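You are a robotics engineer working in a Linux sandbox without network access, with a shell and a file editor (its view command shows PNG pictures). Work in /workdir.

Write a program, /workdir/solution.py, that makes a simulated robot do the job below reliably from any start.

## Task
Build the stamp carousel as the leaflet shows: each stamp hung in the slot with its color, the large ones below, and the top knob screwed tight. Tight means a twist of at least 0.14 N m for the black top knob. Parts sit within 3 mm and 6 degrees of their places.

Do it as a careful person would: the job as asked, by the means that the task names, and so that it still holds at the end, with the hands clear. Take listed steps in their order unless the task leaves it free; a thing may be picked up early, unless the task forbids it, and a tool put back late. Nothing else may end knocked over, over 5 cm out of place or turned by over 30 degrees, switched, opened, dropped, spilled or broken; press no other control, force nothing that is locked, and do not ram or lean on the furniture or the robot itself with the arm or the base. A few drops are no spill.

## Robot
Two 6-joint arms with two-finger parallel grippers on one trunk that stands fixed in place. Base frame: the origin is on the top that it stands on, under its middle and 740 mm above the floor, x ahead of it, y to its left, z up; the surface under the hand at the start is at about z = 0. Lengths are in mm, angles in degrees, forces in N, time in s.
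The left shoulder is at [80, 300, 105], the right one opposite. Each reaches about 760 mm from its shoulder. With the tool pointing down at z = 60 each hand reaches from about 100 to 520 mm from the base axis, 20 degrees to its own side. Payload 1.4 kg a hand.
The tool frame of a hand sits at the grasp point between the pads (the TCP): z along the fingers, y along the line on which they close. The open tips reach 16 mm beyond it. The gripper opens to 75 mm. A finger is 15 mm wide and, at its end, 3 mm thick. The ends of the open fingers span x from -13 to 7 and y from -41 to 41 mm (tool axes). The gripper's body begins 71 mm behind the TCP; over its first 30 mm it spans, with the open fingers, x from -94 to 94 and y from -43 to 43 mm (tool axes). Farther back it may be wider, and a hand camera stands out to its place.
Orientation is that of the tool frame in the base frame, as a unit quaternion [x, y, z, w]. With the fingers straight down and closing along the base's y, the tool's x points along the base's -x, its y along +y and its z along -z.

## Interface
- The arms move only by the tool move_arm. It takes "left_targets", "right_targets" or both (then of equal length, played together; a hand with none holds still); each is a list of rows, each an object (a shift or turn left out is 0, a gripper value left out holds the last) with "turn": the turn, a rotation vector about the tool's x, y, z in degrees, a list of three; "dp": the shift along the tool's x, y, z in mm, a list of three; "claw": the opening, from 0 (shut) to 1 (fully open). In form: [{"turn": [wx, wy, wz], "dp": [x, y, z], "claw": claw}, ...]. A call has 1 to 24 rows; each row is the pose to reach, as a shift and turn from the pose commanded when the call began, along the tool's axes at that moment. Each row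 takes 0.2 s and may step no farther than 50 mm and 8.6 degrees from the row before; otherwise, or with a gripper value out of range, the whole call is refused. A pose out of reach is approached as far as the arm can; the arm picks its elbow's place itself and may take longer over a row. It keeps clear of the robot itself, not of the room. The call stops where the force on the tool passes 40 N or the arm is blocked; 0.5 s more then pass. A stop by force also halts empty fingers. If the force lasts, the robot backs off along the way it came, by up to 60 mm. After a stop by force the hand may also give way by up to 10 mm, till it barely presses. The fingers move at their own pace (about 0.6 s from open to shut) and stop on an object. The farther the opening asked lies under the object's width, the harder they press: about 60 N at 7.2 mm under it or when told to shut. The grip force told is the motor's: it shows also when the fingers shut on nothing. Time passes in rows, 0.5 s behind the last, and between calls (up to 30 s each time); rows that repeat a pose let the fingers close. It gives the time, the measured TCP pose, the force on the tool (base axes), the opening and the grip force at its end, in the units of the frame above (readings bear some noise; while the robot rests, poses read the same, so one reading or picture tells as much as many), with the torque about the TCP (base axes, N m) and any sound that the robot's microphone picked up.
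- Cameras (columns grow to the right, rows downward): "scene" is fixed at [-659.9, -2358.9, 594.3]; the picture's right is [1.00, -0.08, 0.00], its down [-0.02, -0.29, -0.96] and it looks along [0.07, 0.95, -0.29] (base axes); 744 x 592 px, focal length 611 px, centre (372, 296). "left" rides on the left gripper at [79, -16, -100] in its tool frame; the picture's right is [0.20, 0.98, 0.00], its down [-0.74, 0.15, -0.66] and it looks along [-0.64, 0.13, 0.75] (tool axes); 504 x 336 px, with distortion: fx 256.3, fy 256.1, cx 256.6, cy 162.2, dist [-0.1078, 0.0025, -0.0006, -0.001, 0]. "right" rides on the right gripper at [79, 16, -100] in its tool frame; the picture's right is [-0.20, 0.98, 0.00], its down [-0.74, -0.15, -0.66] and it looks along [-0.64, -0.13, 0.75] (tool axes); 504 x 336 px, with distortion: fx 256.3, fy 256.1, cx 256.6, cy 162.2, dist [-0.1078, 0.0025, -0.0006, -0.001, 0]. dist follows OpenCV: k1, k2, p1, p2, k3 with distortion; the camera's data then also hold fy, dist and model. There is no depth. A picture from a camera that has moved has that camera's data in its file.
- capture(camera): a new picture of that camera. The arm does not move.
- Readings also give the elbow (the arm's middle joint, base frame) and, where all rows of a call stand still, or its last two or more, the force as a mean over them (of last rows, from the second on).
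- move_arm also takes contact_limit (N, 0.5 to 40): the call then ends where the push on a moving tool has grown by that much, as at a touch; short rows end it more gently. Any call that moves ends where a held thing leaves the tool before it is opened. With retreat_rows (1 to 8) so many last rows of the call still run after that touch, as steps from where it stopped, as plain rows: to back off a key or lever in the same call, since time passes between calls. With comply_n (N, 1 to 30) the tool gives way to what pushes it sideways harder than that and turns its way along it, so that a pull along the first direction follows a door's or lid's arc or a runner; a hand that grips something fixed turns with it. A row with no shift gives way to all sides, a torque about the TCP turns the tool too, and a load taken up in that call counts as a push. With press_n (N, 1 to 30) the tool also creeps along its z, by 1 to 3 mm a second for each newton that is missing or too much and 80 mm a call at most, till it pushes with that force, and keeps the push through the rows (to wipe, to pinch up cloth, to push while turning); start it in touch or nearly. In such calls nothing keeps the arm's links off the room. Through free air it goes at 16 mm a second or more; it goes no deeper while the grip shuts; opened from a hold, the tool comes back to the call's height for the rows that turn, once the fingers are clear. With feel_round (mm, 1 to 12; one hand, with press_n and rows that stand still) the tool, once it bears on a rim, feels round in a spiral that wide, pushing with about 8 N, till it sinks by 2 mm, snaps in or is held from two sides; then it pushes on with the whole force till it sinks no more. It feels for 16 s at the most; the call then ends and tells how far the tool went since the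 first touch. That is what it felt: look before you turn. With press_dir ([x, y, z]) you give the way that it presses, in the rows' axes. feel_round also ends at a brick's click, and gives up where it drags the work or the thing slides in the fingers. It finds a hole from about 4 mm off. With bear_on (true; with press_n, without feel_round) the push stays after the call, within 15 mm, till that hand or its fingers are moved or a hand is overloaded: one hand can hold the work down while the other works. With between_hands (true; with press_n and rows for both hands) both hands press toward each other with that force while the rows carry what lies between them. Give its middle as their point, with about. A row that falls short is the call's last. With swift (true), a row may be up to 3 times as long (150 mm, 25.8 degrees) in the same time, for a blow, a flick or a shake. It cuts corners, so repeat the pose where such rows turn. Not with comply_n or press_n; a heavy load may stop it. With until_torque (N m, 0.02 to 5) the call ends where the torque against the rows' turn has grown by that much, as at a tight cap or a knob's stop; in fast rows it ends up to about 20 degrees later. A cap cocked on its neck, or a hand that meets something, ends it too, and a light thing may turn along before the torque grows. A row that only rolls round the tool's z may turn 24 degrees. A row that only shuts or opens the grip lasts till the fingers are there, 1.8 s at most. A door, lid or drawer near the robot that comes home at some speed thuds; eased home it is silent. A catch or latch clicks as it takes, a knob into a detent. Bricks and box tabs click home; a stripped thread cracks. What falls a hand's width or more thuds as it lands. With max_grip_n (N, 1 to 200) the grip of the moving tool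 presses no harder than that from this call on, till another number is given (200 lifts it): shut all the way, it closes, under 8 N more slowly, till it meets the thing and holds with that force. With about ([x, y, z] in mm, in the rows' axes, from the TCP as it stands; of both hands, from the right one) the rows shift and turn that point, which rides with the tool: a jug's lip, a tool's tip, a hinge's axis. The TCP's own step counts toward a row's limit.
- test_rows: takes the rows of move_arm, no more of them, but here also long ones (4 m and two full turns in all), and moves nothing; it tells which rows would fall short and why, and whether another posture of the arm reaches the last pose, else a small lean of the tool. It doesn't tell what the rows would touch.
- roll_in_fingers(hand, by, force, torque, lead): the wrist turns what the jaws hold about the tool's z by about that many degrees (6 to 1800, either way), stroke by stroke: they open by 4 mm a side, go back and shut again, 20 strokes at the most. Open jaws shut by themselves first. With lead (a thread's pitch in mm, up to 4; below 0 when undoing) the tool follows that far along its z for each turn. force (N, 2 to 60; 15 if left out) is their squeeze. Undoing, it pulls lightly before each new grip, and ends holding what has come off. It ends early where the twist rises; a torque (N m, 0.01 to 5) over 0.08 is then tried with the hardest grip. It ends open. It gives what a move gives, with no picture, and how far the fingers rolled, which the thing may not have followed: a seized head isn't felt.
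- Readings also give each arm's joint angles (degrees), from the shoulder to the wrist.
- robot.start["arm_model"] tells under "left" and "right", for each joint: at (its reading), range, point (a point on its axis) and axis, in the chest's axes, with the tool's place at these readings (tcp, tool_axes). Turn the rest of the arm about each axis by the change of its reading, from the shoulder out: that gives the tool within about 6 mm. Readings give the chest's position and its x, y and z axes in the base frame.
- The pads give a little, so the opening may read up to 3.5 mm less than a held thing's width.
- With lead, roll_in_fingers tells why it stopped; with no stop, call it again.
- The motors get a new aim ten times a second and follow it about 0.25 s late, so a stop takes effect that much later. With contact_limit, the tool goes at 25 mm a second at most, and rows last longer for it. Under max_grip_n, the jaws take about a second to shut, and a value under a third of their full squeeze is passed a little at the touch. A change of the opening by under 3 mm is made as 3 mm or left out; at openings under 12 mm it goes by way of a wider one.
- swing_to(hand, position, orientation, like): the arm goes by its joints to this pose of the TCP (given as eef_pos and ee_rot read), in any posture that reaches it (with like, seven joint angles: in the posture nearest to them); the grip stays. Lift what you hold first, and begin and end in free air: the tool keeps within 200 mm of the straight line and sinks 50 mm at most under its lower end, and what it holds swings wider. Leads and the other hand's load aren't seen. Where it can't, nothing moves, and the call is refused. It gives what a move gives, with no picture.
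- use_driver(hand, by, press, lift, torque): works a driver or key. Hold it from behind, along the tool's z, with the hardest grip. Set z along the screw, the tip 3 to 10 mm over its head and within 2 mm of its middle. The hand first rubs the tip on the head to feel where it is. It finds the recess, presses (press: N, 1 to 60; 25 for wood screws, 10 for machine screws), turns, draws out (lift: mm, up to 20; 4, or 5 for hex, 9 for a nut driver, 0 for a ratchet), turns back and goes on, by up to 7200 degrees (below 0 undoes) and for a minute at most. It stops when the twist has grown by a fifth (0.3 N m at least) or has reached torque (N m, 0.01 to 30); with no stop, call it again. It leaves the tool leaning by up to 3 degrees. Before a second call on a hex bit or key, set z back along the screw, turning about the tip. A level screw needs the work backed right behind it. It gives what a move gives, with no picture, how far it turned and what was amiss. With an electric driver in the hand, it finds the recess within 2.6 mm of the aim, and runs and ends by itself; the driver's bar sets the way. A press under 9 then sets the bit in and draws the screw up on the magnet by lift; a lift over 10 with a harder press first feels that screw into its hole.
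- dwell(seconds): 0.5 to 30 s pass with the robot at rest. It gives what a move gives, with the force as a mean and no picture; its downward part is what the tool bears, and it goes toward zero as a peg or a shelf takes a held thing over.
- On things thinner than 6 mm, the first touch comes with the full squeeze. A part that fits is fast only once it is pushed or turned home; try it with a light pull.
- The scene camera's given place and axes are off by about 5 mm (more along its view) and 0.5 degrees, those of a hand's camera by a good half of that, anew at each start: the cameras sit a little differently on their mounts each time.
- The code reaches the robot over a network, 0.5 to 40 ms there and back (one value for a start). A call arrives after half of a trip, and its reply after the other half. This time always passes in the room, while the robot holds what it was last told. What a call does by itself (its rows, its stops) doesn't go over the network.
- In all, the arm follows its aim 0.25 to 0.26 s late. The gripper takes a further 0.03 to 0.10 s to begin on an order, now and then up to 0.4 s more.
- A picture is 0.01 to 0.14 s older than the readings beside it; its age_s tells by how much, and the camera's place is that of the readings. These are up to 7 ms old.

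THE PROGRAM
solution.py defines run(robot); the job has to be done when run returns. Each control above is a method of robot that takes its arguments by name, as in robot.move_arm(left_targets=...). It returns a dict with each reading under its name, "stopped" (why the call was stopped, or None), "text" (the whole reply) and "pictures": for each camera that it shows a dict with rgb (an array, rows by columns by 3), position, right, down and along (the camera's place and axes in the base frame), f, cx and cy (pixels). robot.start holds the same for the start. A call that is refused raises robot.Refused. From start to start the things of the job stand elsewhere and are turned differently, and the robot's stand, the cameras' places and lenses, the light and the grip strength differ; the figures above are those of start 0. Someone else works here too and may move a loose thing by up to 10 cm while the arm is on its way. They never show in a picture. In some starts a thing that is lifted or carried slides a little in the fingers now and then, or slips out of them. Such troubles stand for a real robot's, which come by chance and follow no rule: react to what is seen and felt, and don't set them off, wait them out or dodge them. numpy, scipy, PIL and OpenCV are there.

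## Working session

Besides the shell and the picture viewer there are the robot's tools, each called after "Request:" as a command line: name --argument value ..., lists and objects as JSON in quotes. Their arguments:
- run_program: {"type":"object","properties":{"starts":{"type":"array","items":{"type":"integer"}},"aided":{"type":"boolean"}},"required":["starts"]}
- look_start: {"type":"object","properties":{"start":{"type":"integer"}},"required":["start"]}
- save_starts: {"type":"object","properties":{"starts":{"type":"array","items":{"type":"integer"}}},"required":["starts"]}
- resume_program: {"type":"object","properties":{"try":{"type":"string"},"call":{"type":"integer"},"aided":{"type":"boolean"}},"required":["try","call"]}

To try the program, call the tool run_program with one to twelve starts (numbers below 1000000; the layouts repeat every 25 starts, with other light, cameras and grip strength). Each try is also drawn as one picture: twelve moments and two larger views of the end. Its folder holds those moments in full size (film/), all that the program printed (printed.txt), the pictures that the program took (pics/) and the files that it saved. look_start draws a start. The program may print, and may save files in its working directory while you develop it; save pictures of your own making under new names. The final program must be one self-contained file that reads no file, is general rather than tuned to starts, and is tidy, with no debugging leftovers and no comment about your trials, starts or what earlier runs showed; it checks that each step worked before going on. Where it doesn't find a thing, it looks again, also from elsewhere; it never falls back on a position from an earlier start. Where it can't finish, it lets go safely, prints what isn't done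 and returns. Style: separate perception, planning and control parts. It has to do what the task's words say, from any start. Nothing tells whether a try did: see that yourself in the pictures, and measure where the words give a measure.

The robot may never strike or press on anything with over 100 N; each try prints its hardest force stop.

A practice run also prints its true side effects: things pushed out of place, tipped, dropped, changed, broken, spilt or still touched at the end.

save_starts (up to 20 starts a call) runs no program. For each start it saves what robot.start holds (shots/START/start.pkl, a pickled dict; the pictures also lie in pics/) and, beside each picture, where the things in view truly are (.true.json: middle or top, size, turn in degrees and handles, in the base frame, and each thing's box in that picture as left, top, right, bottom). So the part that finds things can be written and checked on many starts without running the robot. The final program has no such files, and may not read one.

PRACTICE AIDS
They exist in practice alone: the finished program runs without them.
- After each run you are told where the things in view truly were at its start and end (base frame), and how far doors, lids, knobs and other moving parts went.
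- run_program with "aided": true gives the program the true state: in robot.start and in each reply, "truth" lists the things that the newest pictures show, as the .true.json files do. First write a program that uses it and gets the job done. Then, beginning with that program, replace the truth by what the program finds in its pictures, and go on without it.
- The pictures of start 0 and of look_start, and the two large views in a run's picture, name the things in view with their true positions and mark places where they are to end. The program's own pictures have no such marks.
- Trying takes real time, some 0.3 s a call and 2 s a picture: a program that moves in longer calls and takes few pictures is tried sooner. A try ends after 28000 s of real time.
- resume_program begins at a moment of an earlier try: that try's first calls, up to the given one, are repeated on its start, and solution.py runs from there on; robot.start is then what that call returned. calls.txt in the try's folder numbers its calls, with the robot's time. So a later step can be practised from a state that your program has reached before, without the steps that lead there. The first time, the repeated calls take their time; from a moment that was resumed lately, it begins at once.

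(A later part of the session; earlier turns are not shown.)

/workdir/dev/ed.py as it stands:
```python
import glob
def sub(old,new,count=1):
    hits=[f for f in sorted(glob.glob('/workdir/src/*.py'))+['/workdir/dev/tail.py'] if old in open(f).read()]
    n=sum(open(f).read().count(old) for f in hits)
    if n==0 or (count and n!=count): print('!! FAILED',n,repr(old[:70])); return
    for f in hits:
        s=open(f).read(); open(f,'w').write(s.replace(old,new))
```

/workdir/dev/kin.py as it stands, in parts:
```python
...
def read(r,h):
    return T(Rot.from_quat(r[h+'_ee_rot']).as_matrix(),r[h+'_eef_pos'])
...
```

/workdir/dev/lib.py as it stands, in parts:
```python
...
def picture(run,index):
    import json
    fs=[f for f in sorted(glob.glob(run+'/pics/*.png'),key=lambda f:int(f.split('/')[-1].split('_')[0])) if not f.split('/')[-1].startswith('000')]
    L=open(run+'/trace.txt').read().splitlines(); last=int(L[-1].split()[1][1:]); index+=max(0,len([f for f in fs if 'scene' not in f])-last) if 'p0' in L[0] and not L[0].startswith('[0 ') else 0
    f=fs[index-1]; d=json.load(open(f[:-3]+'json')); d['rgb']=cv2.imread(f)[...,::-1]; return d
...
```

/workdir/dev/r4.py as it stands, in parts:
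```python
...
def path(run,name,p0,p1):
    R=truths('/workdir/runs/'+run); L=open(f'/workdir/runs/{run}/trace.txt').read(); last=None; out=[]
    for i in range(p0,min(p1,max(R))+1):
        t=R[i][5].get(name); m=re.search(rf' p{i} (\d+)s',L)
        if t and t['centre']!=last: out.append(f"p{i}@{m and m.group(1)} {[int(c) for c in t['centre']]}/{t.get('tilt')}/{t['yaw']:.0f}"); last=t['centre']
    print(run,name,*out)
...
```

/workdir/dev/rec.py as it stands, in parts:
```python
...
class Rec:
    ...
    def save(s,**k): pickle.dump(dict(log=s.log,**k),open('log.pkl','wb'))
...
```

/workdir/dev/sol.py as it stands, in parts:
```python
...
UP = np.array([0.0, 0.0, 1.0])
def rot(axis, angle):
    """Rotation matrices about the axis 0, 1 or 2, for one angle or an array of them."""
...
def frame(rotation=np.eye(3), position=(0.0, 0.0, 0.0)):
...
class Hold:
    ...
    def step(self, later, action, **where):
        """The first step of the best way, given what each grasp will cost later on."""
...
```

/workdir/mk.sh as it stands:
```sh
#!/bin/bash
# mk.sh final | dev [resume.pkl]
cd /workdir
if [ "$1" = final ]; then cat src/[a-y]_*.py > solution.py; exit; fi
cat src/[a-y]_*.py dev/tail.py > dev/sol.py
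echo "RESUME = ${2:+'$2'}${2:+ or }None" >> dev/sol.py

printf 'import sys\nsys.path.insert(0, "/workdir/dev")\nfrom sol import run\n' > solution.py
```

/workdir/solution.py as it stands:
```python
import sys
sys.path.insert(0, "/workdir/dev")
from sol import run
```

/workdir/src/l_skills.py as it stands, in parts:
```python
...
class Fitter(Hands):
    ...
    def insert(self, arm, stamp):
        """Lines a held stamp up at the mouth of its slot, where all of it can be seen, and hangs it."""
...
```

Request:
resume_program --try "058_start617" --call 338 --aided true

```text
start 617: the program ran to its end; ended at 1210 s after 234 calls; force stops 0; side effects: none; picture: runs/070_start617/film.png
truly, at the start (base frame, mm): long wooden sleeve middle [456.0, -45.0, 33.0], turned 65.0 degrees; large stamp wheel middle [384.0, 153.0, 15.0], turned -90.0 degrees; large red stamp middle [156.0, 363.0, 32.0], turned 96.0 degrees; large blue stamp middle [242.0, 276.0, 32.0], turned 24.0 degrees; large yellow stamp middle [455.0, 356.0, 32.0], turned -108.0 degrees; large purple stamp middle [189.0, 204.0, 32.0], turned 103.0 degrees; large green stamp middle [420.0, 32.0, 32.0], turned -174.0 degrees; large pink stamp middle [137.0, 9.0, 32.0], turned -162.0 degrees; large teal stamp middle [362.0, -203.0, 32.0], turned -150.0 degrees; large orange stamp middle [120.0, -62.0, 32.0], turned 81.0 degrees; short wooden sleeve middle [492.0, 4.0, 23.0], turned 19.0 degrees; small stamp wheel middle [424.0, -313.0, 15.0], turned 180.0 degrees; small black stamp middle [226.0, -366.0, 29.0], turned -178.0 degrees; small orange stamp middle [428.0, -146.0, 29.0], turned -29.0 degrees; small green stamp middle [154.0, -247.0, 29.0], turned -16.0 degrees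; small red stamp middle [396.0, -422.0, 29.0], turned 154.0 degrees
truly, at the end (base frame, mm): large stamp wheel middle [334.0, -60.0, 98.0], turned 5.0 degrees; large red stamp middle [403.0, -55.0, 75.0], turned 93.0 degrees; large blue stamp middle [380.0, -7.0, 75.0], turned 140.0 degrees; large yellow stamp middle [330.0, 9.0, 75.0], turned -175.0 degrees; large purple stamp middle [281.0, -14.0, 75.0], turned -130.0 degrees; large green stamp middle [266.0, -66.0, 75.0], turned -85.0 degrees; large pink stamp middle [290.0, -113.0, 75.0], turned -41.0 degrees; large teal stamp middle [339.0, -129.0, 75.0], turned 5.0 degrees; large orange stamp middle [389.0, -105.0, 75.0], turned 49.0 degrees; short wooden sleeve middle [335.0, -60.0, 136.0], turned 26.0 degrees; small stamp wheel middle [424.0, -313.0, 15.0], turned 180.0 degrees; small black stamp middle [226.0, -366.0, 29.0], turned -178.0 degrees; small orange stamp middle [428.0, -146.0, 29.0], turned -29.0 degrees; small green stamp middle [154.0, -247.0, 29.0], turned -16.0 degrees; small red stamp middle [396.0, -422.0, 29.0], turned 154.0 degrees; small yellow stamp middle [262.0, -213.0, 29.0], turned -135.0 degrees
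Trying again: the large green stamp is not where it was.
Trying again: the large green stamp faces another way.
Trying again: the large green stamp faces another way.
Trying again: the large green stamp faces another way.
calls 572 pics 54 clock 1210 real 271 cpu 67
```

Request:
resume_program --try "062_start635" --call 451 --aided true

```text
start 635: the program ran to its end; ended at 1402 s after 235 calls; force stops 0; side effects: none; picture: runs/071_start635/film.png
truly, at the start (base frame, mm): long wooden sleeve middle [427.0, 232.0, 33.0], turned 104.0 degrees; large stamp wheel middle [435.0, 431.0, 15.0], turned -94.0 degrees; large red stamp middle [306.0, 565.0, 32.0], turned 132.0 degrees; large blue stamp middle [296.0, 285.0, 32.0], turned -37.0 degrees; large yellow stamp middle [370.0, 244.0, 32.0], turned 126.0 degrees; large green stamp middle [216.0, 392.0, 32.0], turned -71.0 degrees; large pink stamp middle [274.0, 483.0, 32.0], turned 143.0 degrees; large teal stamp middle [299.0, 369.0, 32.0], turned -70.0 degrees; large orange stamp middle [59.0, 452.0, 32.0], turned 104.0 degrees; short wooden sleeve middle [465.0, 178.0, 23.0], turned -73.0 degrees; small stamp wheel middle [398.0, -55.0, 15.0], turned 131.0 degrees; small orange stamp middle [175.0, 131.0, 29.0], turned -146.0 degrees; small green stamp middle [258.0, -202.0, 29.0], turned 176.0 degrees; small red stamp middle [225.0, 156.0, 29.0], turned -12.0 degrees; small blue stamp middle [227.0, 86.0, 29.0], turned -99.0 degrees; small yellow stamp middle [444.0, 277.0, 29.0], turned 133.0 degrees
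truly, at the end (base frame, mm): large stamp wheel middle [335.0, 140.0, 98.0], turned -33.0 degrees; large red stamp middle [394.0, 103.0, 75.0], turned 58.0 degrees; large blue stamp middle [404.0, 155.0, 75.0], turned 102.0 degrees; large purple stamp middle [320.0, 207.0, 75.0], turned -168.0 degrees; large teal stamp middle [297.0, 82.0, 75.0], turned -31.0 degrees; large orange stamp middle [350.0, 72.0, 75.0], turned 12.0 degrees; short wooden sleeve middle [334.0, 140.0, 136.0], turned -12.0 degrees; small stamp wheel middle [334.0, 140.0, 173.0], turned 112.0 degrees; small orange stamp middle [175.0, 131.0, 29.0], turned -146.0 degrees; small green stamp middle [258.0, -202.0, 29.0], turned 176.0 degrees; small red stamp middle [448.0, -163.0, 29.0], turned 31.0 degrees; small blue stamp middle [240.0, -124.0, 29.0], turned -47.0 degrees; brass collar middle [143.0, 53.0, 4.0], turned -118.0 degrees; carousel foot middle [335.0, 140.0, 104.0], turned -90.0 degrees; binder front cover middle [465.0, -296.0, 16.0], turned 0.0 degrees; yellow tab card middle [297.0, -382.0, 14.0], turned 0.0 degrees
Trying again: the hand would come too near the robot's body.
Trying again: the large teal stamp faces another way.
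Trying again: the large teal stamp faces another way.
Trying again: the fingers did not get round the small wheel.
Trying again: the small blue stamp faces another way.
calls 686 pics 49 clock 1402 real 218 cpu 58
```

Request:
resume_program --try "062_start639" --call 692 --aided true

```text
start 639: the program ran to its end; ended at 1981 s after 231 calls; force stops 0; side effects: sc collar is still touched; picture: runs/072_start639/film.png
truly, at the start (base frame, mm): long wooden sleeve middle [246.0, 126.0, 33.0], turned -109.0 degrees; large stamp wheel middle [391.0, 299.0, 15.0], turned -47.0 degrees; large red stamp middle [218.0, 245.0, 32.0], turned -170.0 degrees; large blue stamp middle [214.0, 506.0, 32.0], turned 30.0 degrees; large yellow stamp middle [165.0, 146.0, 32.0], turned -77.0 degrees; large purple stamp middle [121.0, 71.0, 32.0], turned 108.0 degrees; large orange stamp middle [442.0, 127.0, 32.0], turned -86.0 degrees; short wooden sleeve middle [212.0, -263.0, 23.0], turned -20.0 degrees; small stamp wheel middle [394.0, -192.0, 15.0], turned -32.0 degrees; small orange stamp middle [207.0, -202.0, 29.0], turned 172.0 degrees; small green stamp middle [159.0, -319.0, 29.0], turned 121.0 degrees; small red stamp middle [152.0, 14.0, 29.0], turned -111.0 degrees; small blue stamp middle [518.0, 32.0, 29.0], turned -141.0 degrees; small yellow stamp middle [267.0, -296.0, 29.0], turned -171.0 degrees; black top knob middle [448.0, 28.0, 15.0], turned -45.0 degrees; binder front cover middle [465.0, -396.0, 16.0], turned 0.0 degrees
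truly, at the end (base frame, mm): long wooden sleeve middle [335.0, 40.0, 51.0], turned -171.0 degrees; large stamp wheel middle [335.0, 40.0, 98.0], turned 29.0 degrees; large blue stamp middle [355.0, 108.0, 75.0], turned 165.0 degrees; large yellow stamp middle [301.0, 101.0, 75.0], turned -151.0 degrees; large purple stamp middle [269.0, 61.0, 75.0], turned -106.0 degrees; large green stamp middle [274.0, 8.0, 75.0], turned -63.0 degrees; large pink stamp middle [315.0, -26.0, 75.0], turned -18.0 degrees; large teal stamp middle [367.0, -20.0, 75.0], turned 28.0 degrees; large orange stamp middle [401.0, 21.0, 75.0], turned 76.0 degrees; small stamp wheel middle [335.0, 39.0, 173.0], turned -86.0 degrees; small black stamp middle [338.0, -12.0, 153.0], turned 3.0 degrees; small orange stamp middle [381.0, 16.0, 153.0], turned 64.0 degrees; small green stamp middle [379.0, 68.0, 153.0], turned 123.0 degrees; small red stamp middle [331.0, 91.0, 153.0], turned -177.0 degrees; small blue stamp middle [290.0, 62.0, 153.0], turned -117.0 degrees; small yellow stamp middle [292.0, 12.0, 153.0], turned -56.0 degrees
Trying again: row 11 (row 11: the arm would meet the robot's body; short by 10.0 mm and 1.0 degrees).
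Trying again: the hand would come too near the robot's body.
calls 923 pics 47 clock 1980 real 341 cpu 94
```

```bash
cd /workdir; grep -n "pink" runs/062_start636/trace.txt | cut -c1-170 | tail -12; echo; awk '/SLOT .* large pink/{f=1} f{print; n++} n>22{exit}' runs/062_start636/trace.txt | cut -c1-170; echo; grep -B3 -A1 "TROUBLE" runs/070_start617/trace.txt | cut -c1-170
```

```text
7:[95 p34 197s] SURVEY large wheel[423.  50.]-5/0.0 small wheel[ 418. -461.]5/0.0 foot[ 335. -163.]-1/0.0 large orange stamp[ 168. -184.]-151/1.6 knob[ 477. -277.]-0/0.0 
155:[419 p104 916s] TAKE right large pink stamp cost 1.6 tilt 25 way 0 ang 0.0 [  64.1 -153.1    0. ]
159:[429 p106 936s] DROP large pink stamp [  56.2 -144.    75.4]
162:[430 p106 937s] SEARCH large pink stamp
163:[439 p109 956s]   refind large pink stamp (220, 0.7) True [83.7 62.8] 143 label 0.0 lean 88 89
164:[439 p109 956s] TAKE left large pink stamp cost 10.2 tilt -60 way 0 ang 0.0 [139.8 -81.2  10.1]
168:[450 p111 1000s] TABLE left large pink stamp cost 9.1 tilt -60 way 0 ang 0.0 [305.  156.8   0. ]
172:[460 p113 1018s] READ_LABEL large pink stamp
175:[464 p114 1027s] TAKE left large pink stamp cost 0.6 tilt 25 way 0 ang 0.0 [302.9 154.5   0. ]
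179:[475 p116 1046s] SLOT left large pink stamp cost 0.1 tilt 26 way 0 ang 0.0 

[475 p116 1046s] SLOT left large pink stamp cost 0.1 tilt 26 way 0 ang 0.0 
[478 p117 1055s]   held True sup 0.78 n 198 x15 [-0.7 -0.2  0.2 -0.3  0.1 -2.8] label 7.0 yawerr -0 lean 2/3
[478 p117 1055s]   wheel True sup 0.95 n 219 x1 [ 1.1 -1.2 83.9] yaw -21.6 lean 2.1
[478 p117 1055s]   slot [ -1.1 -38.9   7.5  -0.4   0.2  -2.8]
[480 p118 1059s]   held True sup 0.83 n 125 x1 [-0.1 -0.3 -0.1 -0.3  0.2 -0.2] label 7.0 yawerr -1 lean 1/3
[480 p118 1059s]   wheel True sup 0.92 n 183 x1 [ 0.8 -1.3 83.7] yaw -21.4 lean 2.1
[480 p118 1059s]   slot [-0.4 -0.   3.3 -0.7  0.5 -0.2]
[481 p118 1062s]   release at [-63.4  22.3  42.5]
[483 p118 1064s]   side look left tilt 42 aside -20
[486 p119 1068s]   wheel True sup 0.89 n 178 x1 [ 1.1 -1.2 84. ] yaw -21.4 lean 2.5
[486 p119 1068s]   hung True sup 0.79 n 203 x1 [-0.2  0.8  0.2 -0.5 -0.2  0.4] TRUE yaw 1 out -1.6
[486 p119 1068s] TAKE left large yellow stamp cost 1.6 tilt 40 way 0 ang 0.0 [206.9 150.5   0. ]
[490 p120 1076s]   seen sup 0.83 n 169 x10 [ 0.3 -0.5 -0.3  0.   0.   0.4] label 17.2
[493 p120 1080s]   width 22.0
[495 p121 1082s]   held True sup 0.92 n 184 x1 [ 0.8  0.2  0.4  0.6 -0.4 -0.5] label 17.2 yawerr 0 lean 1/1
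[495 p121 1082s] SLOT left large yellow stamp cost 1.6 tilt 41 way 0 ang 0.0 
[498 p122 1090s]   held True sup 0.88 n 184 x1 [-0.4 -0.1 -0.2  0.1  0.5 -0.1] label 17.2 yawerr -0 lean 3/2
[498 p122 1090s]   wheel True sup 0.93 n 194 x1 [ 1.6 -0.5 84.4] yaw -21.5 lean 2.5
[498 p122 1090s]   slot [ -0.5 -36.5   7.1   0.    0.4   0. ]
[500 p123 1094s]   held True sup 0.71 n 69 x1 [ 1.2  0.3  0.7  0.3 -0.5  0. ] label 17.2 yawerr -0 lean 2/2
[500 p123 1094s]   wheel True sup 0.94 n 173 x1 [ 1.1 -0.4 84.3] yaw -21.8 lean 2.5
[500 p123 1094s]   slot [ 0.9  0.4  4.8  0.4 -0.4  0.4]
[501 p123 1096s]   release at [67.1 24.9 44.5]

[485 p34 1052s] TAKE left large green stamp cost 1.0 tilt 33 way 0 ang 0.0 [418.9  33.8   0. ]
[489 p35 1059s]   seen sup 0.64 n 190 x10 False label 5.6
[489 p35 1059s]   refind large green stamp (125, 0.66) True [1. 0.] -171 label 0.0 lean 0 0
[489 p35 1059s]   TROUBLE the large green stamp is not where it was
[489 p35 1059s] READ_LABEL large green stamp
--
[492 p36 1066s]   seen sup 0.92 n 119 x10 [ 0.6 -0.2  1.9  0.   0.  -7.5] label 2.4
[492 p36 1066s] TAKE left large green stamp cost 1.8 tilt 33 way 0 ang 0.0 [419.9  33.8   0. ]
[496 p37 1073s]   seen sup 0.69 n 180 x10 [ 0.1 -0.   0.4  0.   0.   0.9] label 3.2
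[496 p37 1073s]   TROUBLE the large green stamp faces another way
[496 p37 1073s] TAKE left large green stamp cost 2.1 tilt 33 way 0 ang 0.0 [419.1  32.9   0. ]
[500 p38 1078s]   seen sup 0.69 n 177 x10 [-0.   0.  -1.   0.   0.   0.1] label 3.4
[500 p38 1078s]   TROUBLE the large green stamp faces another way
[500 p38 1078s] TAKE left large green stamp cost 2.5 tilt 33 way 0 ang 0.0 [421.9  31.1   0. ]
[504 p39 1086s]   seen sup 0.72 n 168 x10 [ 0.   0.1  1.1  0.   0.  -0.2] label 0.6
[504 p39 1086s]   TROUBLE the large green stamp faces another way
[504 p39 1086s] TAKE left large green stamp cost 2.9 tilt 33 way 0 ang 0.0 [419.2  34.3   0. ]
```

```bash
cd /workdir; grep -A60 "POST.*knob" runs/069_start636/trace.txt | cut -c1-150 | awk 'NR<14 || NR%5==0'; grep "wheel True" runs/069_start636/trace.txt | cut -c1-120 | tail -4
```

```text
[1090 p38 2336s] POST right knob cost 0.2 tilt 36 way 0 ang 0.0 [  0.   0. 196.]
[1092 p39 2341s]   held True sup 1.00 n 59 x1 [-0.3 -0.2  0.6  0.9 -2.4 -1. ] label 0.0 
[1094 p39 2349s]   tapped in [ -0.7   0.7 204. ]
[1097 p39 2353s]   caught True [ -0.8   0.7 204.1]
[1098 p39 2356s]   screw (np.float64(-54.710524081165914), False) [ -0.2  -0.1 203.6] 0.09
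[1100 p39 2358s]   thread holds True [ -0.5  -0.3 204.1]
[1100 p39 2358s]   release at [ -0.5  -0.3 204.1]
[1102 p40 2359s]   threaded True sup 0.84 n 109 x1 [ -0.5  -0.1 203.9]
[1107 p41 2368s]   threaded True sup 0.80 n 94 x1 [ -1.1   0.1 203.9]
[1109 p41 2370s]   width 28.3
[1110 p41 2375s]   screw (np.float64(-88.86780482996929), False) [ -1.2  -0.  203.4] 0.15
[1111 p41 2376s]   release at [ -1.4  -0.3 203.6]
[1114 p42 2382s]   threaded True sup 0.89 n 93 x1 [ -0.6   0.9 203.6]
[1117 p42 2389s]   screw (np.float64(-89.2575506765401), False) [ -0.6  -0.1 203.1] 0.13
[1125 p43 2404s]   release at [ -0.5  -0.4 203. ]
[1135 p45 2425s]   threaded True sup 0.86 n 90 x1 [ -1.8   0.8 202.8]
[1144 p46 2443s]   width 28.3
[1152 p47 2462s]   screw (np.float64(-89.68418432942705), False) [ -0.7  -0.1 201.4] 0.09
[1160 p48 2476s]   release at [ -1.3  -0.7 201.5]
[1170 p50 2497s]   threaded True sup 0.95 n 93 x1 [ -1.9   2.  201.3]
[1179 p51 2514s]   width 28.3
[1187 p52 2533s]   screw (np.float64(-89.17890696037311), False) [ -1.9   0.3 199.9] 0.11
[1195 p53 2549s]   release at [ -1.6  -0.3 199.6]
[935 p5 1965s]   wheel True sup 0.92 n 133 x1 [ -0.2   0.2 158. ] yaw -79.1 lean 0.3
[1049 p29 2264s]   wheel True sup 0.96 n 135 x1 [  0.1   0.2 157.6] yaw -79.3 lean 0.2
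[1051 p30 2268s]   wheel True sup 0.93 n 138 x1 [  0.1   0.8 157.6] yaw -79.2 lean 0.3
[1058 p31 2282s]   wheel True sup 1.00 n 97 x1 [  0.2  -0.4 157.7] yaw -79.5 lean 0.0
```

```bash
cd /workdir; sed -n 1,343p src/f_scene.py
```

```text
# ======================================================================================
# Perception: what is known of the parts, kept up to date with every picture
# ======================================================================================

class Part:
    """A part of the kit. label is the evidence that a stamp's label is on its -y side."""

    def __init__(self, kind, place):
        self.kind, self.shape, self.place = kind, SHAPES[kind], place
        self.color, self.dots, self.label = None, None, 0.0
        self.fitted, self.tight, self.lost, self.abandoned = kind == "foot", False, False, False
        self.inspected, self.reseated, self.taken = 0, 0, []

    def __str__(self):
        return self.kind.replace(" ", f" {self.color} ") if self.color else self.kind

    @property
    def pose(self):
        return self.place.pose

    @property
    def centre(self):
        return apply(self.pose, [self.shape.middle * UP])[0]

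    @property
    def hulls(self):
        pose = self.pose
        return [apply(pose, points) for points in self.shape.bulk]

    @property
    def resting(self):
        return isinstance(self.place, Place) and not self.lost

    @property
    def lying(self):
        return self.resting and lean_of(self.pose) > 45

    @property
    def askew(self):
        """Whether a held part is not square to the jaws. It is then only laid down again."""
        return abs(self.place.offset[1, 2]) > 0.15

    @property
    def reversed(self):
        """Whether a stamp was seen hanging with its label toward the post."""
        return self.label < -0.5

    def distance(self, points):
        """How far the points are beside the part, seen from above."""
        x, y, radius = column(np.concatenate(self.hulls))[:3]
        return np.linalg.norm(points[..., :2] - [x, y], axis=-1) - radius

    def may_show(self, views, point, tolerance):
        """Whether the pictures have a stamp's color at this point; other parts are not told by color."""
        color = median_color([patch_color(view, point + circle(4, count=6)) for view in views])
        return not self.color or color_distances([color], [self.color])[0, 0] < tolerance

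    def note_label(self, evidence):
        """Adds evidence, and turns the stamp's frame round if the label is on the other side."""
        self.label += evidence
        if self.label < 0:
            self.label, half_turn = -self.label, standing(0, 0, 0, 180)
            if isinstance(self.place, Place):
                self.place.rest = self.place.rest @ half_turn
            else:
                self.place.offset = self.place.offset @ half_turn


class Scene:
    """The parts that were found. Its pose is that of the post, on which the carousel is built."""

    TABLE = (-30, 620)

    def __init__(self):
        self.map, self.parts = Map(), []

    def all_of(self, kind):
        return [part for part in self.parts if part.kind == kind]

    def one(self, kind):
        return next(iter(self.all_of(kind)), None)

    def held_by(self, arm):
        return next((part for part in self.parts if getattr(part.place, "base", None) is arm), None)

    def missing(self):
        return [kind for kind, count in COUNTS.items() if len(self.all_of(kind)) < count]

    @property
    def pose(self):
        return standing(*self.one("foot").pose[:2, 3])

    def wheel_for(self, stamp):
        return next(self.one(wheel) for wheel in CARRIES if CARRIES[wheel] == stamp.kind)

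    def seat_of(self, stamp, out=0.0, up=0.0):
        """The pose of a stamp in the slot of its color."""
        wheel = self.wheel_for(stamp)
        return wheel.pose @ slot_pose(wheel.kind, wheel.dots.index(stamp.color) * 360 / len(wheel.dots), out, up)

    def miss_of(self, stamp):
        """The twist from its seat to a stamp, taken at its head: x runs along the rim, y toward the post."""
        head = standing(0, 0, STAMPS[stamp.kind][3])
        return to_twist(inverse(self.seat_of(stamp) @ head) @ stamp.pose @ head)

    def settle(self, part):
        """Notes where a part that leaves the fingers will come to rest."""
        pose = part.pose
        on_post = inverse(self.pose) @ pose
        if part.kind in SEATS and np.linalg.norm(on_post[:2, 3]) < 8 and pose[2, 3] < POST_TOP + 3:
            height = np.clip(pose[2, 3], SEATS["knob"], KNOB_START) if part.kind == "knob" else SEATS[part.kind]
            part.place = Attached(self, standing(0, 0, height, yaw_of(on_post)))
        elif part.kind in STAMPS and self.wheel_for(part).fitted and np.linalg.norm(self.miss_of(part)[:3]) < 18:
            part.place = Attached(self.wheel_for(part), inverse(self.wheel_for(part).pose) @ self.seat_of(part))
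        else:
            rest = min(rests_of(part.kind), key=lambda rest: np.linalg.norm(rest[2, :3] - pose[2, :3]))
            part.place, part.lost = Place(pose, rest), pose[2, 3] > rest[2, 3] + 5

    def unblocked(self, view, pose, middle, ignore=()):
        """The view without the parts that may hide one at this pose."""
        camera, hulls = view.pose, []
        reach = np.linalg.norm(pose[:2, 3] - camera[:2, 3])
        height = apply(pose, [middle * UP])[0, 2]
        for part in self.parts:
            if part not in ignore and not part.lost:
                nearer = np.linalg.norm(part.pose[:2, 3] - camera[:2, 3]) < reach - 5
                hulls += [hull for hull in part.hulls
                          if hull[:, 2].min() > height - 1.5 or (nearer and hull[:, 2].max() > pose[2, 3] + 6)]
        return view.without([apply(inverse(camera), hull) for hull in hulls])

    def view_of(self, view, part):
        return self.unblocked(view, part.pose, part.shape.middle, [part])

    @staticmethod
    def best_views(views, point, count):
        merits = np.array([sight_quality(view, view.pose[None], point[None], 12)[0, 0]
                           / np.linalg.norm(view.pose[:3, 3] - point) for view in views])
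        return [views[index] for index in np.argsort(-merits)[:count] if merits[index] > 3e-4]

    def sight(self, view, part, slack=3.0):
        """Fits a resting part near its place in one picture, and keeps a good fit for the map."""
        pose = inverse(view.pose) @ part.pose
        middle = apply(pose, [part.shape.middle * UP])[0]
        if (not 30 < middle[2] < 700 or np.any(abs(view.project(middle) - view.centre) > 0.6 * view.size)
                or view.model.hides(view.joints, part.centre)):
            return None
        view = self.view_of(view, part)
        wide = np.clip(slack * view.focal[0] / middle[2], 3, 10)
        fit = fit_shape(view, part.shape, pose, (slack, slack, 1.2, 0.6, 0.6, 5), (wide, 0.7 * wide, 3, 2, 1.5),
                        pivot=inverse(part.place.rest))
        if fit.samples < 25:
            return None
        if fit.support > 0.66:
            self.map.sightings.append(Sighting(view, fit, part.place))
            if part.kind in STAMPS:
                part.note_label(label_evidence(view, part.kind, view.pose @ fit.pose))
        return fit

    def find_wheels(self, views):
        """Wheels show their whole pose in one picture, so the arms are first calibrated on them."""
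        grid = table_grid(self.TABLE, (-750, 1100), 5)
        for view, kind in itertools.product(views, WHEELS):
            fit = find_wheel(view, kind, grid)
            if fit and all(wheel.resting and wheel.dots is None for wheel in self.all_of(kind)):
                if not self.one(kind):
                    self.parts.append(Part(kind, Place(view.pose @ fit.pose)))
                wheel = self.one(kind)
                turn = yaw_of(wheel.pose) - yaw_of(view.pose @ fit.pose)
                pose = fit.pose @ standing(0, 0, 0, turn - wrap(turn, 360 / WHEELS[kind][1]))
                fit = fit_shape(view, wheel.shape, pose, (15, 15, 25, 4, 4, 6), (2, 1.5))
                self.map.sightings.append(Sighting(view, fit, wheel.place))
        self.map.adjust((300, 100, 30, 10, 3, 3))

    def is_taken(self, point, ignore=None, room=6.0):
        return any(part.distance(point) < room for part in self.parts if part.resting and part is not ignore)

    def candidates(self, views, kind, grid, count, sought=None, rest=np.eye(4)):
        """The likeliest places of such a part that no other part explains, with their scores.
        A known part that is sought may touch others or be at its last place, and its color comes first."""
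        middle = apply(rest, [SHAPES[kind].middle * UP])[0, 2]
        spots = blob_spots(views, grid, middle, 75 if kind == "foot" else 20)
        spots = [spot for spot in spots if body_room(*spot) > 0.4 * SHAPES[kind].radius]
        if sought:
            spots.sort(key=lambda spot: not sought.may_show(views, spot + middle * UP, 0.6))
            spots.insert(0, sought.centre * [1, 1, 0])
        spots, found = (spot for spot in spots if not self.is_taken(spot, sought, -5 if sought else 6)), []
        for spot in itertools.islice(spots, count):
            best = [self.unblocked(view, standing(*spot), middle, [sought])
                    for view in self.best_views(views, spot + middle * UP, 3)]
            if best:
                found.append((*trial(best, kind, spot, rest), kind))
        return found

    def discover(self, views, kinds, stretch, least):
        """Adds the missing parts of these kinds that can be found on this stretch of the table.
        Returns the other places at which one may be, the likeliest first."""
        views = [view for view in views if self.map.knows(view.model)]
        grid = table_grid((self.TABLE[0], self.pose[0, 3] + 205) if self.one("foot") else self.TABLE, stretch, 3)
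        count = 8 + sum(COUNTS[kind] - len(self.all_of(kind)) for kind in kinds) + 30 * ("foot" in kinds)
        found = [one for kind in kinds if kind in self.missing() for one in self.candidates(views, kind, grid, count)]
        found, new = sorted(found, key=lambda one: -one[0]), []
        for score, place, kind in found:
            if score > least and kind in self.missing() and not self.is_taken(place.pose[:3, 3]):
                new.append(Part(kind, place))
                self.parts.append(new[-1])
        for view, part in itertools.product(views, new):
            self.sight(view, part, 4)
        self.map.adjust((10, 3))
        leads = [place.pose[:3, 3] for score, place, kind in found if kind in self.missing()]
        return [lead for lead in leads if not self.is_taken(lead)]

    def read_colors(self, views):
        """Names the colors of the stamps and dots that have none yet."""
        for kind in STAMPS:
            new = [stamp for stamp in self.all_of(kind) if not stamp.color]
            free = [name for name in PALETTES[kind] if all(stamp.color != name for stamp in self.all_of(kind))]
            colors = [median_color([handle_color(self.view_of(view, stamp), kind, stamp.pose)
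                                    for view in self.best_views(views, stamp.centre, 5)]) for stamp in new]
            for stamp, name in zip(new, name_colors(colors, free) if new else ()):
                stamp.color = name
        for wheel in (part for part in self.parts if part.kind in WHEELS and not part.dots):
            colors = np.array([dot_colors(self.view_of(view, wheel), wheel.kind, wheel.pose)
                               for view in self.best_views(views, wheel.centre, 7)])
            wheel.dots = name_colors([median_color(dot) for dot in np.swapaxes(colors, 0, 1)], PALETTES[wheel.kind])

    def review(self, view, skip=None):
        """Checks the resting parts against a new picture, and follows those that were moved if it shows them from above."""
        fits = {part: self.sight(view, part) for part in self.parts if part.resting and part is not skip}
        self.map.adjust()
        for part, fit in fits.items():
            gone = fit and fit.support < 0.42 and fit.samples > 40 and unit(view.pose[:3, 3] - part.centre)[2] > 0.25
            if gone and (part.color or part.dots or part.kind not in PALETTES):
                self.refind([view], part, 125, 0.7)

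    @staticmethod
    def by_dots(view, wheel, pose):
        """The wheel's pose, turned by whole slots so that the dots' colors are in their places."""
        slots = len(wheel.dots)
        distances = color_distances(dot_colors(view, wheel.kind, pose), wheel.dots)
        shift = np.argmin([np.trace(np.roll(distances, -shift, 0)) + 1.2 * (shift > 0) for shift in range(slots)])
        return pose @ standing(0, 0, 0, shift * 360 / slots)

    def refind(self, views, part, reach, least):
        """Looks for a part up to reach from where it was; tells whether it was found."""
        x, y = part.pose[:2, 3]
        if part.kind in WHEELS:
            grid = table_grid((x - reach - 110, x + reach + 110), (y - reach - 110, y + reach + 110), 5)
            fits = [(view, find_wheel(view, part.kind, grid)) for view in views]
            found = [(fit.support, Place(self.by_dots(view, part, view.pose @ fit.pose))) for view, fit in fits if fit]
        else:
            grid = table_grid((x - reach, x + reach), (y - reach, y + reach), 3)
            found = [one[:2] for rest in rests_of(part.kind)[::2]
                     for one in self.candidates(views, part.kind, grid, int(reach / 20) + 1, part, rest)]
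        for score, place in sorted(found, key=lambda one: -one[0]):
            middle = apply(place.pose, [part.shape.middle * UP])[0]
            stray = lean_of(place.pose) > 45 and middle[1] < self.pose[1, 3] + OTHER_WORK
            if score > least - 0.06 * bool(part.color) and part.may_show(views, middle, 0.4) and not stray:
                part.place, part.lost, part.label, part.inspected = place, False, 0.0, 0
                for view in views:
                    self.sight(view, part)
                self.map.adjust()
                return True
        return False

    def check_yaw(self, view, stamp):
        """Turns a standing stamp on the map if a close picture shows its block clearly better that way."""
        view, pose = self.view_of(view, stamp), inverse(view.pose) @ stamp.pose
        fits = [fit_shape(view, stamp.shape, pose @ turn, (4, 4, 1.2, 0.6, 0.6, 8), (8, 5, 3, 2, 1.5))
                for turn in standing(0, 0, 0, [0, 20, -20, 40, -40, 60, -60, 80, -80])]
        best = max(fits, key=lambda fit: fit.support)
        if best.support > max(0.66, fits[0].support + 0.03) and gap(fits[0].pose, best.pose)[1] > 5:
            stamp.place = Place(view.pose @ best.pose)
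            stamp.label *= gap(pose, best.pose)[1] < 40

    def measure(self, view, part):
        """The pose of a resting part as this picture shows it, if it is near its place."""
        if part.kind in STAMPS and not part.lying:
            self.check_yaw(view, part)
        rest, fit = part.place.rest, self.sight(view, part, 4)
        if not fit or fit.support < 0.55:
            return None
        level = view.pose @ fit.pose @ inverse(rest)
        return standing(*level[:3, 3], yaw_of(level)) @ part.place.rest

    def measure_held(self, view, part, shape=None):
        """Corrects how the part sits in the fingers; tells whether the picture shows it there.
        It can slide, pitch and spin between the jaws, but hardly move across them."""
        shape, hold, back = shape or CLOSE_SHAPES[part.kind], part.place.offset, inverse(view.model.mount)
        tool, stamp = inverse(hold), part.kind in STAMPS
        pivot = standing(0, 0, (tool @ [0, 0, 7, 1])[2], heading(tool[:3, 1]) - 90)
        if stamp:
            view = self.unblocked(view, part.pose, shape.middle, [part, self.wheel_for(part)])
        plain = not stamp or shows_block(view, shape, back @ hold)
        slack, enough = ((2, 0.8, 2, 1, 4, 7), 0.8) if plain else ((1.5, 0.8, 1.5, 0.5, 1, 0.1), 0.6)
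        slips = [frame(rot(1, pitch), slide * UP) for pitch, slide in ((0, 0), (8, 0), (-8, 0), (0, -5), (16, -2), (-16, -2))]
        slips += list(standing(0, 0, 0, [16, -16, 34, -34, 56, -56, 80, -80])) * (stamp and plain)
        best = fit_near(view, shape, back @ hold, slack, pivot, slips, enough)
        if best.merit < 0.5:
            return False
        part.place.offset = inverse(back) @ best.pose
        part.label *= gap(hold, part.place.offset)[1] < 40
        if stamp and shape is CLOSE_SHAPES[part.kind]:
            part.note_label(label_evidence(view, part.kind, view.pose @ best.pose))
        return True

    def measure_wheel(self, view, wheel):
        """Corrects the pose of a wheel on the post; tells whether the picture shows it there."""
        view, back = self.view_of(view, wheel), inverse(view.pose)
        level = self.pose @ standing(0, 0, SEATS[wheel.kind], yaw_of(wheel.pose))
        best = best_fit((fit_shape(view, wheel.shape, back @ level @ standing(0, 0, 0, turn), (2, 2, 1.5, 1, 1, 8),
                                   (8, 5, 3, 2, 1.5), back @ level) for turn in (0, 7, -7, 14, -14, 21, -21, 28)), 0.8)
        if best.merit < (0.62 if best.samples > 50 else 0.8) or best.samples < 35:
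            return False
        wheel.place.offset = inverse(self.pose) @ self.by_dots(view, wheel, view.pose @ best.pose)
        return True

    def measure_hung(self, view, stamp):
        """Corrects how a stamp hangs in its slot; tells whether the picture shows it there.
        A clear look at its outer face outweighs what was known of its label."""
        wheel, seat = self.wheel_for(stamp), self.seat_of(stamp)
        view = self.unblocked(view, seat, stamp.shape.middle, [stamp, wheel])
        shape, pose = hung_shape(wheel.kind), inverse(view.pose) @ seat @ standing(0, 0, 0, self.miss_of(stamp)[5])
        plain = shows_block(view, shape, pose)
        slips = [*standing(0, [0, -5, -10]), *standing(0, 0, 0, [12, -12, 26, -26, 45, -45] * plain)]
        best = fit_near(view, shape, pose, (1, 3, 0.4, 1, 1, 7 if plain else 0.1), standing(0, 0, shape.middle), slips, 0.78)
        if best.merit < 0.48:
            return False
        stamp.place, stamp.lost = Attached(wheel, inverse(wheel.pose) @ view.pose @ best.pose), False
        view = view.without([apply(best.pose, shape.solids[-1].points)])
        stamp.label = min(stamp.label, 2.5) + label_evidence(view, stamp.kind, stamp.pose)
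        return True

    def measure_threaded(self, view, part):
        """Corrects the pose of a part on the post; tells whether the picture shows it at its place."""
        fit = fit_shape(self.view_of(view, part), part.shape, inverse(view.pose) @ part.pose, (1, 1, 4, 1, 1, 3),
                        (8, 5, 3, 2, 1.5))
        x, y, z = (inverse(self.pose) @ view.pose @ fit.pose)[:3, 3]
        seated = fit.support > 0.5 and -4.5 < z - SEATS[part.kind] < (12 if part.kind == "knob" else 4.5)
        if seated:
            part.place.offset = standing(x, y, z)
        return seated
```

```bash
cd /workdir; ls runs/070_start617/pics | tail -50 | tr '\n' ' '; echo; grep -h VERDICT runs/05[0-9]_*/printed.txt runs/04[5-9]_*/printed.txt | grep -o '![a-z ]*stamp [^ ]*' | sort | uniq -c | sort -rn | head -30; grep -l VERDICT runs/05[0-9]_*/printed.txt runs/04[5-9]_*/printed.txt | wc -l
```

```text
517_left.json 517_left.png 523_right.json 523_right.png 530_right.json 530_right.png 532_right.json 532_right.png 539_left.json 539_left.png 543_left.json 543_left.png 546_left.json 546_left.png 550_left.json 550_left.png 554_left.json 554_left.png 559_left.json 559_left.png 563_left.json 563_left.png 568_left.json 568_left.png 571_left.json 571_left.png 577_left.json 577_left.png 582_left.json 582_left.png 587_left.json 587_left.png 590_left.json 590_left.png 593_left.json 593_left.png 599_left.json 599_left.png 603_left.json 603_left.png 608_left.json 608_left.png 611_left.json 611_left.png 616_left.json 616_left.png 626_left.json 626_left.png 628_left.json 628_left.png 
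      6 !small stamp wheel
      3 !small yellow stamp 70/91.2/ye4
      2 !small yellow stamp 162/63.0/ye0
      2 !small yellow stamp -64/186.7/ye1
      2 !small yellow stamp -62/168.0/ye5
      2 !large stamp wheel
      1 !small yellow stamp 84/101.4/ye5
      1 !small yellow stamp 78/101.5/ye4
      1 !small yellow stamp 52/348.8/ye4
      1 !small yellow stamp 45/101.6/ye3
      1 !small yellow stamp 160/186.0/ye1
      1 !small yellow stamp 150/116.8/ye0
      1 !small yellow stamp 15/138.4/ye5
      1 !small yellow stamp 139/199.3/ye1
      1 !small yellow stamp -27/119.2/ye4
      1 !small yellow stamp -167/237.3/ye3
      1 !small yellow stamp -109/112.1/ye4
      1 !small red stamp 95/655.2/re0
      1 !small red stamp 39/112.3/re2
      1 !small red stamp 169/351.8/re4
      1 !small red stamp 127/220.9/re0
      1 !small red stamp -173/713.8/re1
      1 !small red stamp -128/310.3/re4
      1 !small orange stamp 74/841.1/or1
      1 !small orange stamp -86/435.2/or4
      1 !small orange stamp -7/238.4/or0
      1 !small orange stamp -33/62.6/or3
      1 !small orange stamp -127/457.2/or0
      1 !small orange stamp -126/481.4/or4
      1 !small green stamp 85/309.1/gr0
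50
```

```bash
cd /workdir; ls runs/070_start617/pics/*.png | sort | sed -n '35,40p'; ls runs/070_start617/pics/*.png | wc -l; grep -n "def label_evidence" -A28 src/f_find.py
```

```text
runs/070_start617/pics/543_left.png
runs/070_start617/pics/546_left.png
runs/070_start617/pics/550_left.png
runs/070_start617/pics/554_left.png
runs/070_start617/pics/559_left.png
runs/070_start617/pics/563_left.png
54
155:def label_evidence(view, kind, pose):
156-    """Above 0 if an upright stamp shows the label on its block's -y side or bare wood on its +y side.
157-    The label is bluer than the wood of the block's top, and its print makes it uneven."""
158-    half_length, half_width = STAMPS[kind][:2]
159-    local = inverse(view.pose) @ pose
160-    eye = inverse(local)[:3, 3]
161-
162-    def colors(points, above, margin):
163-        clear = view.without([apply(local, hull) for hull in SHAPES[kind].bulk if hull[0, 2] > above], margin)
164-        pixels = view.project(apply(local, points))
165-        return view.sample(pixels)[clear.shows(pixels)] + 1
166-
167-    along = np.linspace(-0.75, 0.75, 15) * half_length
168-    face = colors(box(along, [np.sign(eye[1]) * half_width], np.linspace(6, 11, 5)), FLARE_TOP, 0)
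169-    top = colors(box(1.1 * along, np.linspace(-0.7, 0.7, 5) * half_width, [BLOCK_TOP]), RUBBER_TOP, 1)
170-    if len(face) < 45 or lean_of(pose) > 25:
171-        return 0.0
172-    blueness = [np.log(part[:, 2].sum() / part[:, 0].sum()) if len(part) > 14 else -0.62 for part in (face, top)]
173-    likeness = blueness[0] - 0.4 * blueness[1] + 0.6 * np.log(face.sum(1) + 7).std() + 0.29
174-    pixels_high = abs(unit(eye)[1]) * 10 * view.focal[0] / np.linalg.norm(eye)
175-    return -np.sign(eye[1]) * np.clip(likeness, -0.25, 0.25) * 0.7 * np.clip(pixels_high - 1.6, 0, 6) ** 2
```

```bash
cd /workdir; python3 - <<'EOF'
from PIL import Image
fs=['543','546','550','554','559','563']
ims=[Image.open(f'runs/070_start617/pics/{f}_left.png') for f in fs]
W=Image.new('RGB',(504*3,336*2))
for i,im in enumerate(ims): W.paste(im,(504*(i%3),336*(i//3)))
W.save('/tmp/m.png')
EOF
```

```text
(no output)
```

View /tmp/m.png

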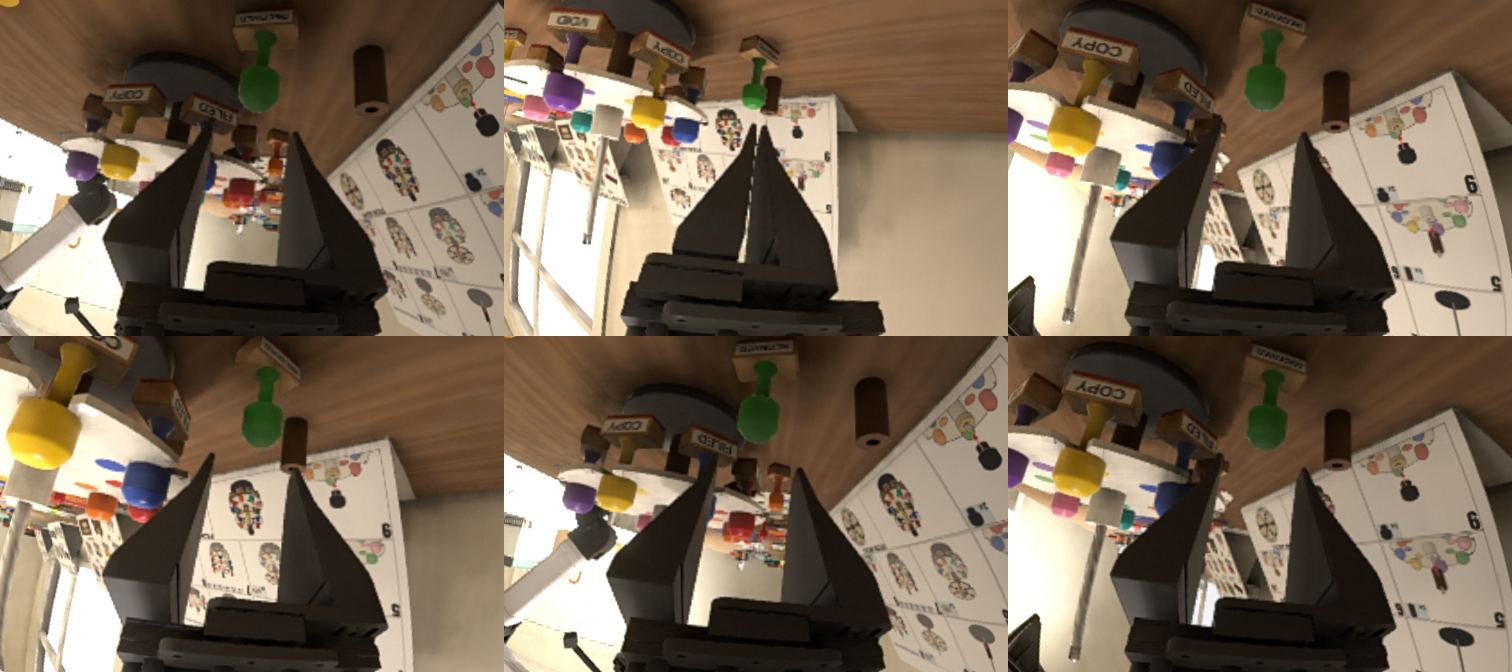

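```bash
cd /workdir; cat > /tmp/e4.py <<'EOF'
import sys; sys.path.insert(0,'/workdir/dev')
from ed import sub
sub('''        slips = [frame(rot(1, pitch), slide * UP) for pitch, slide in ((0, 0), (8, 0), (-8, 0), (0, -5), (16, -2), (-16, -2))]
''','''        slips = [frame(rot(1, pitch), slide * UP)
                 for pitch, slide in ((0, 0), (8, 0), (-8, 0), (0, -5), (16, -2), (-16, -2))]
''')
sub('''        """Checks the resting parts against a new picture, and follows those that were moved if it shows them from above."""''',
'''        """Checks the resting parts against a new picture. Those that were moved are followed if it is from above."""''')
EOF
python3 /tmp/e4.py; rm -f dev/UNTIL dev/VERBOSE; ./mk.sh final; python3 -m pyflakes solution.py 2>&1 | head; python3 - <<'EOF'
import ast,re,collections
s=open('/workdir/solution.py').read(); t=ast.parse(s)
names=[n.name for n in ast.walk(t) if isinstance(n,(ast.FunctionDef,ast.ClassDef))]
for n in ast.walk(t):
    if isinstance(n,ast.Assign):
        for x in n.targets:
            for y in ast.walk(x):
                if isinstance(y,ast.Name) and y.id.isupper(): names.append(y.id)
print('unused:',[n for n in set(names) if len(re.findall(r'\b'+n+r'\b',s))<2])
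print(len(s.splitlines()),'lines; open(:',s.count('open('),'; print(:',s.count('print('), '; max len',max(map(len,s.splitlines())))
print(re.findall(r'.*(?:start\d|truth|aided|debug|TODO|/workdir).*',s))
EOF
head -32 solution.py; cp solution.py /tmp/solution_073.py; rm -rf /tmp/src_073; cp -r src /tmp/src_073
```

```text
python3.13: No module named pyflakes
unused: ['__str__']
2788 lines; open(: 0 ; print(: 3 ; max len 125
[]
import copy
import functools
import itertools
from contextlib import contextmanager, suppress
from dataclasses import dataclass, field, replace

import cv2
import numpy as np
from scipy.optimize import linear_sum_assignment
from scipy.spatial.transform import Rotation

# ======================================================================================
# Geometry. Lengths are in mm, angles in degrees; poses are 4 x 4 matrices (or stacks).
# ======================================================================================

RAD = np.pi / 180
UP = np.array([0.0, 0.0, 1.0])


def rot(axis, angle):
    """Rotation matrices about the axis 0, 1 or 2, for one angle or an array of them."""
    angle = np.asarray(angle, float) * RAD
    i, j = (axis + 1) % 3, (axis + 2) % 3
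    matrix = np.zeros(angle.shape + (3, 3))
    matrix[..., axis, axis] = 1
    matrix[..., i, i] = matrix[..., j, j] = np.cos(angle)
    matrix[..., j, i] = np.sin(angle)
    matrix[..., i, j] = -np.sin(angle)
    return matrix


def frame(rotation=np.eye(3), position=(0.0, 0.0, 0.0)):
```

```bash
cd /workdir; python3 - <<'EOF'
p='/workdir/src/a_geometry.py'; s=open(p).read()
if not s.startswith('"""'):
    s='''"""Builds the stamp carousel: sleeves, wheels, collar and knob on the post, each stamp in the slot of its color.

Perception fits models of the parts to the pictures of the hand cameras, and calibrates the arms on them.
Planning chooses the hand, grasp and route for the next step. Control carries the step out and checks it.
"""
'''+s
    open(p,'w').write(s)
EOF
./mk.sh final; python3 -c "import ast;ast.parse(open('/workdir/solution.py').read())"; grep -n "^# [A-Z]" solution.py; for n in copy functools itertools contextmanager suppress dataclass field replace cv2 linear_sum_assignment; do echo -n "$n:$(grep -c "\b$n\b" solution.py) "; done; cp solution.py /tmp/solution_073.py; rm -rf /tmp/src_073; cp -r src /tmp/src_073
```

```text
18:# Geometry. Lengths are in mm, angles in degrees; poses are 4 x 4 matrices (or stacks).
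124:# The arms. Joints are counted so that both arms are alike, each in the frame of its base.
135:# A finger, layer by layer in the tool's frame: z, its least x and its thickness.
272:# The kit. A part's frame is on its axis, in its underside, with z up.
402:# How far to the left of the post the neighbouring work ends.
404:# The leaflet: what goes on the post, in order, at which height, and which stamps a wheel carries.
443:# Perception: pictures, outlines and fitting a shape to a picture
650:# Perception: one map of the table and the errors of both arms, from all that was seen
737:# Perception: searching pictures for parts and reading their colors
912:# Perception: what is known of the parts, kept up to date with every picture
1256:# Planning: free space, routes and places to look from
1451:# Planning: which hand takes which part, how, and where it takes it
1503:# Straight ways up from the table: their slant, their rise and their cost.
1506:# At its slot, a stamp is led from that far out and up (hover) by the mouth to over the end.
1508:# A stamp that leads the wheel round bears on it lightly, so that the others do not rattle.
1977:# Control: moving a soft arm precisely
2160:# Control: what the hands can do. Each skill checks its result and raises Trouble otherwise.
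2581:# The job
copy:6 functools:3 itertools:9 contextmanager:2 suppress:6 dataclass:10 field:2 replace:4 cv2:12 linear_sum_assignment:2 
```

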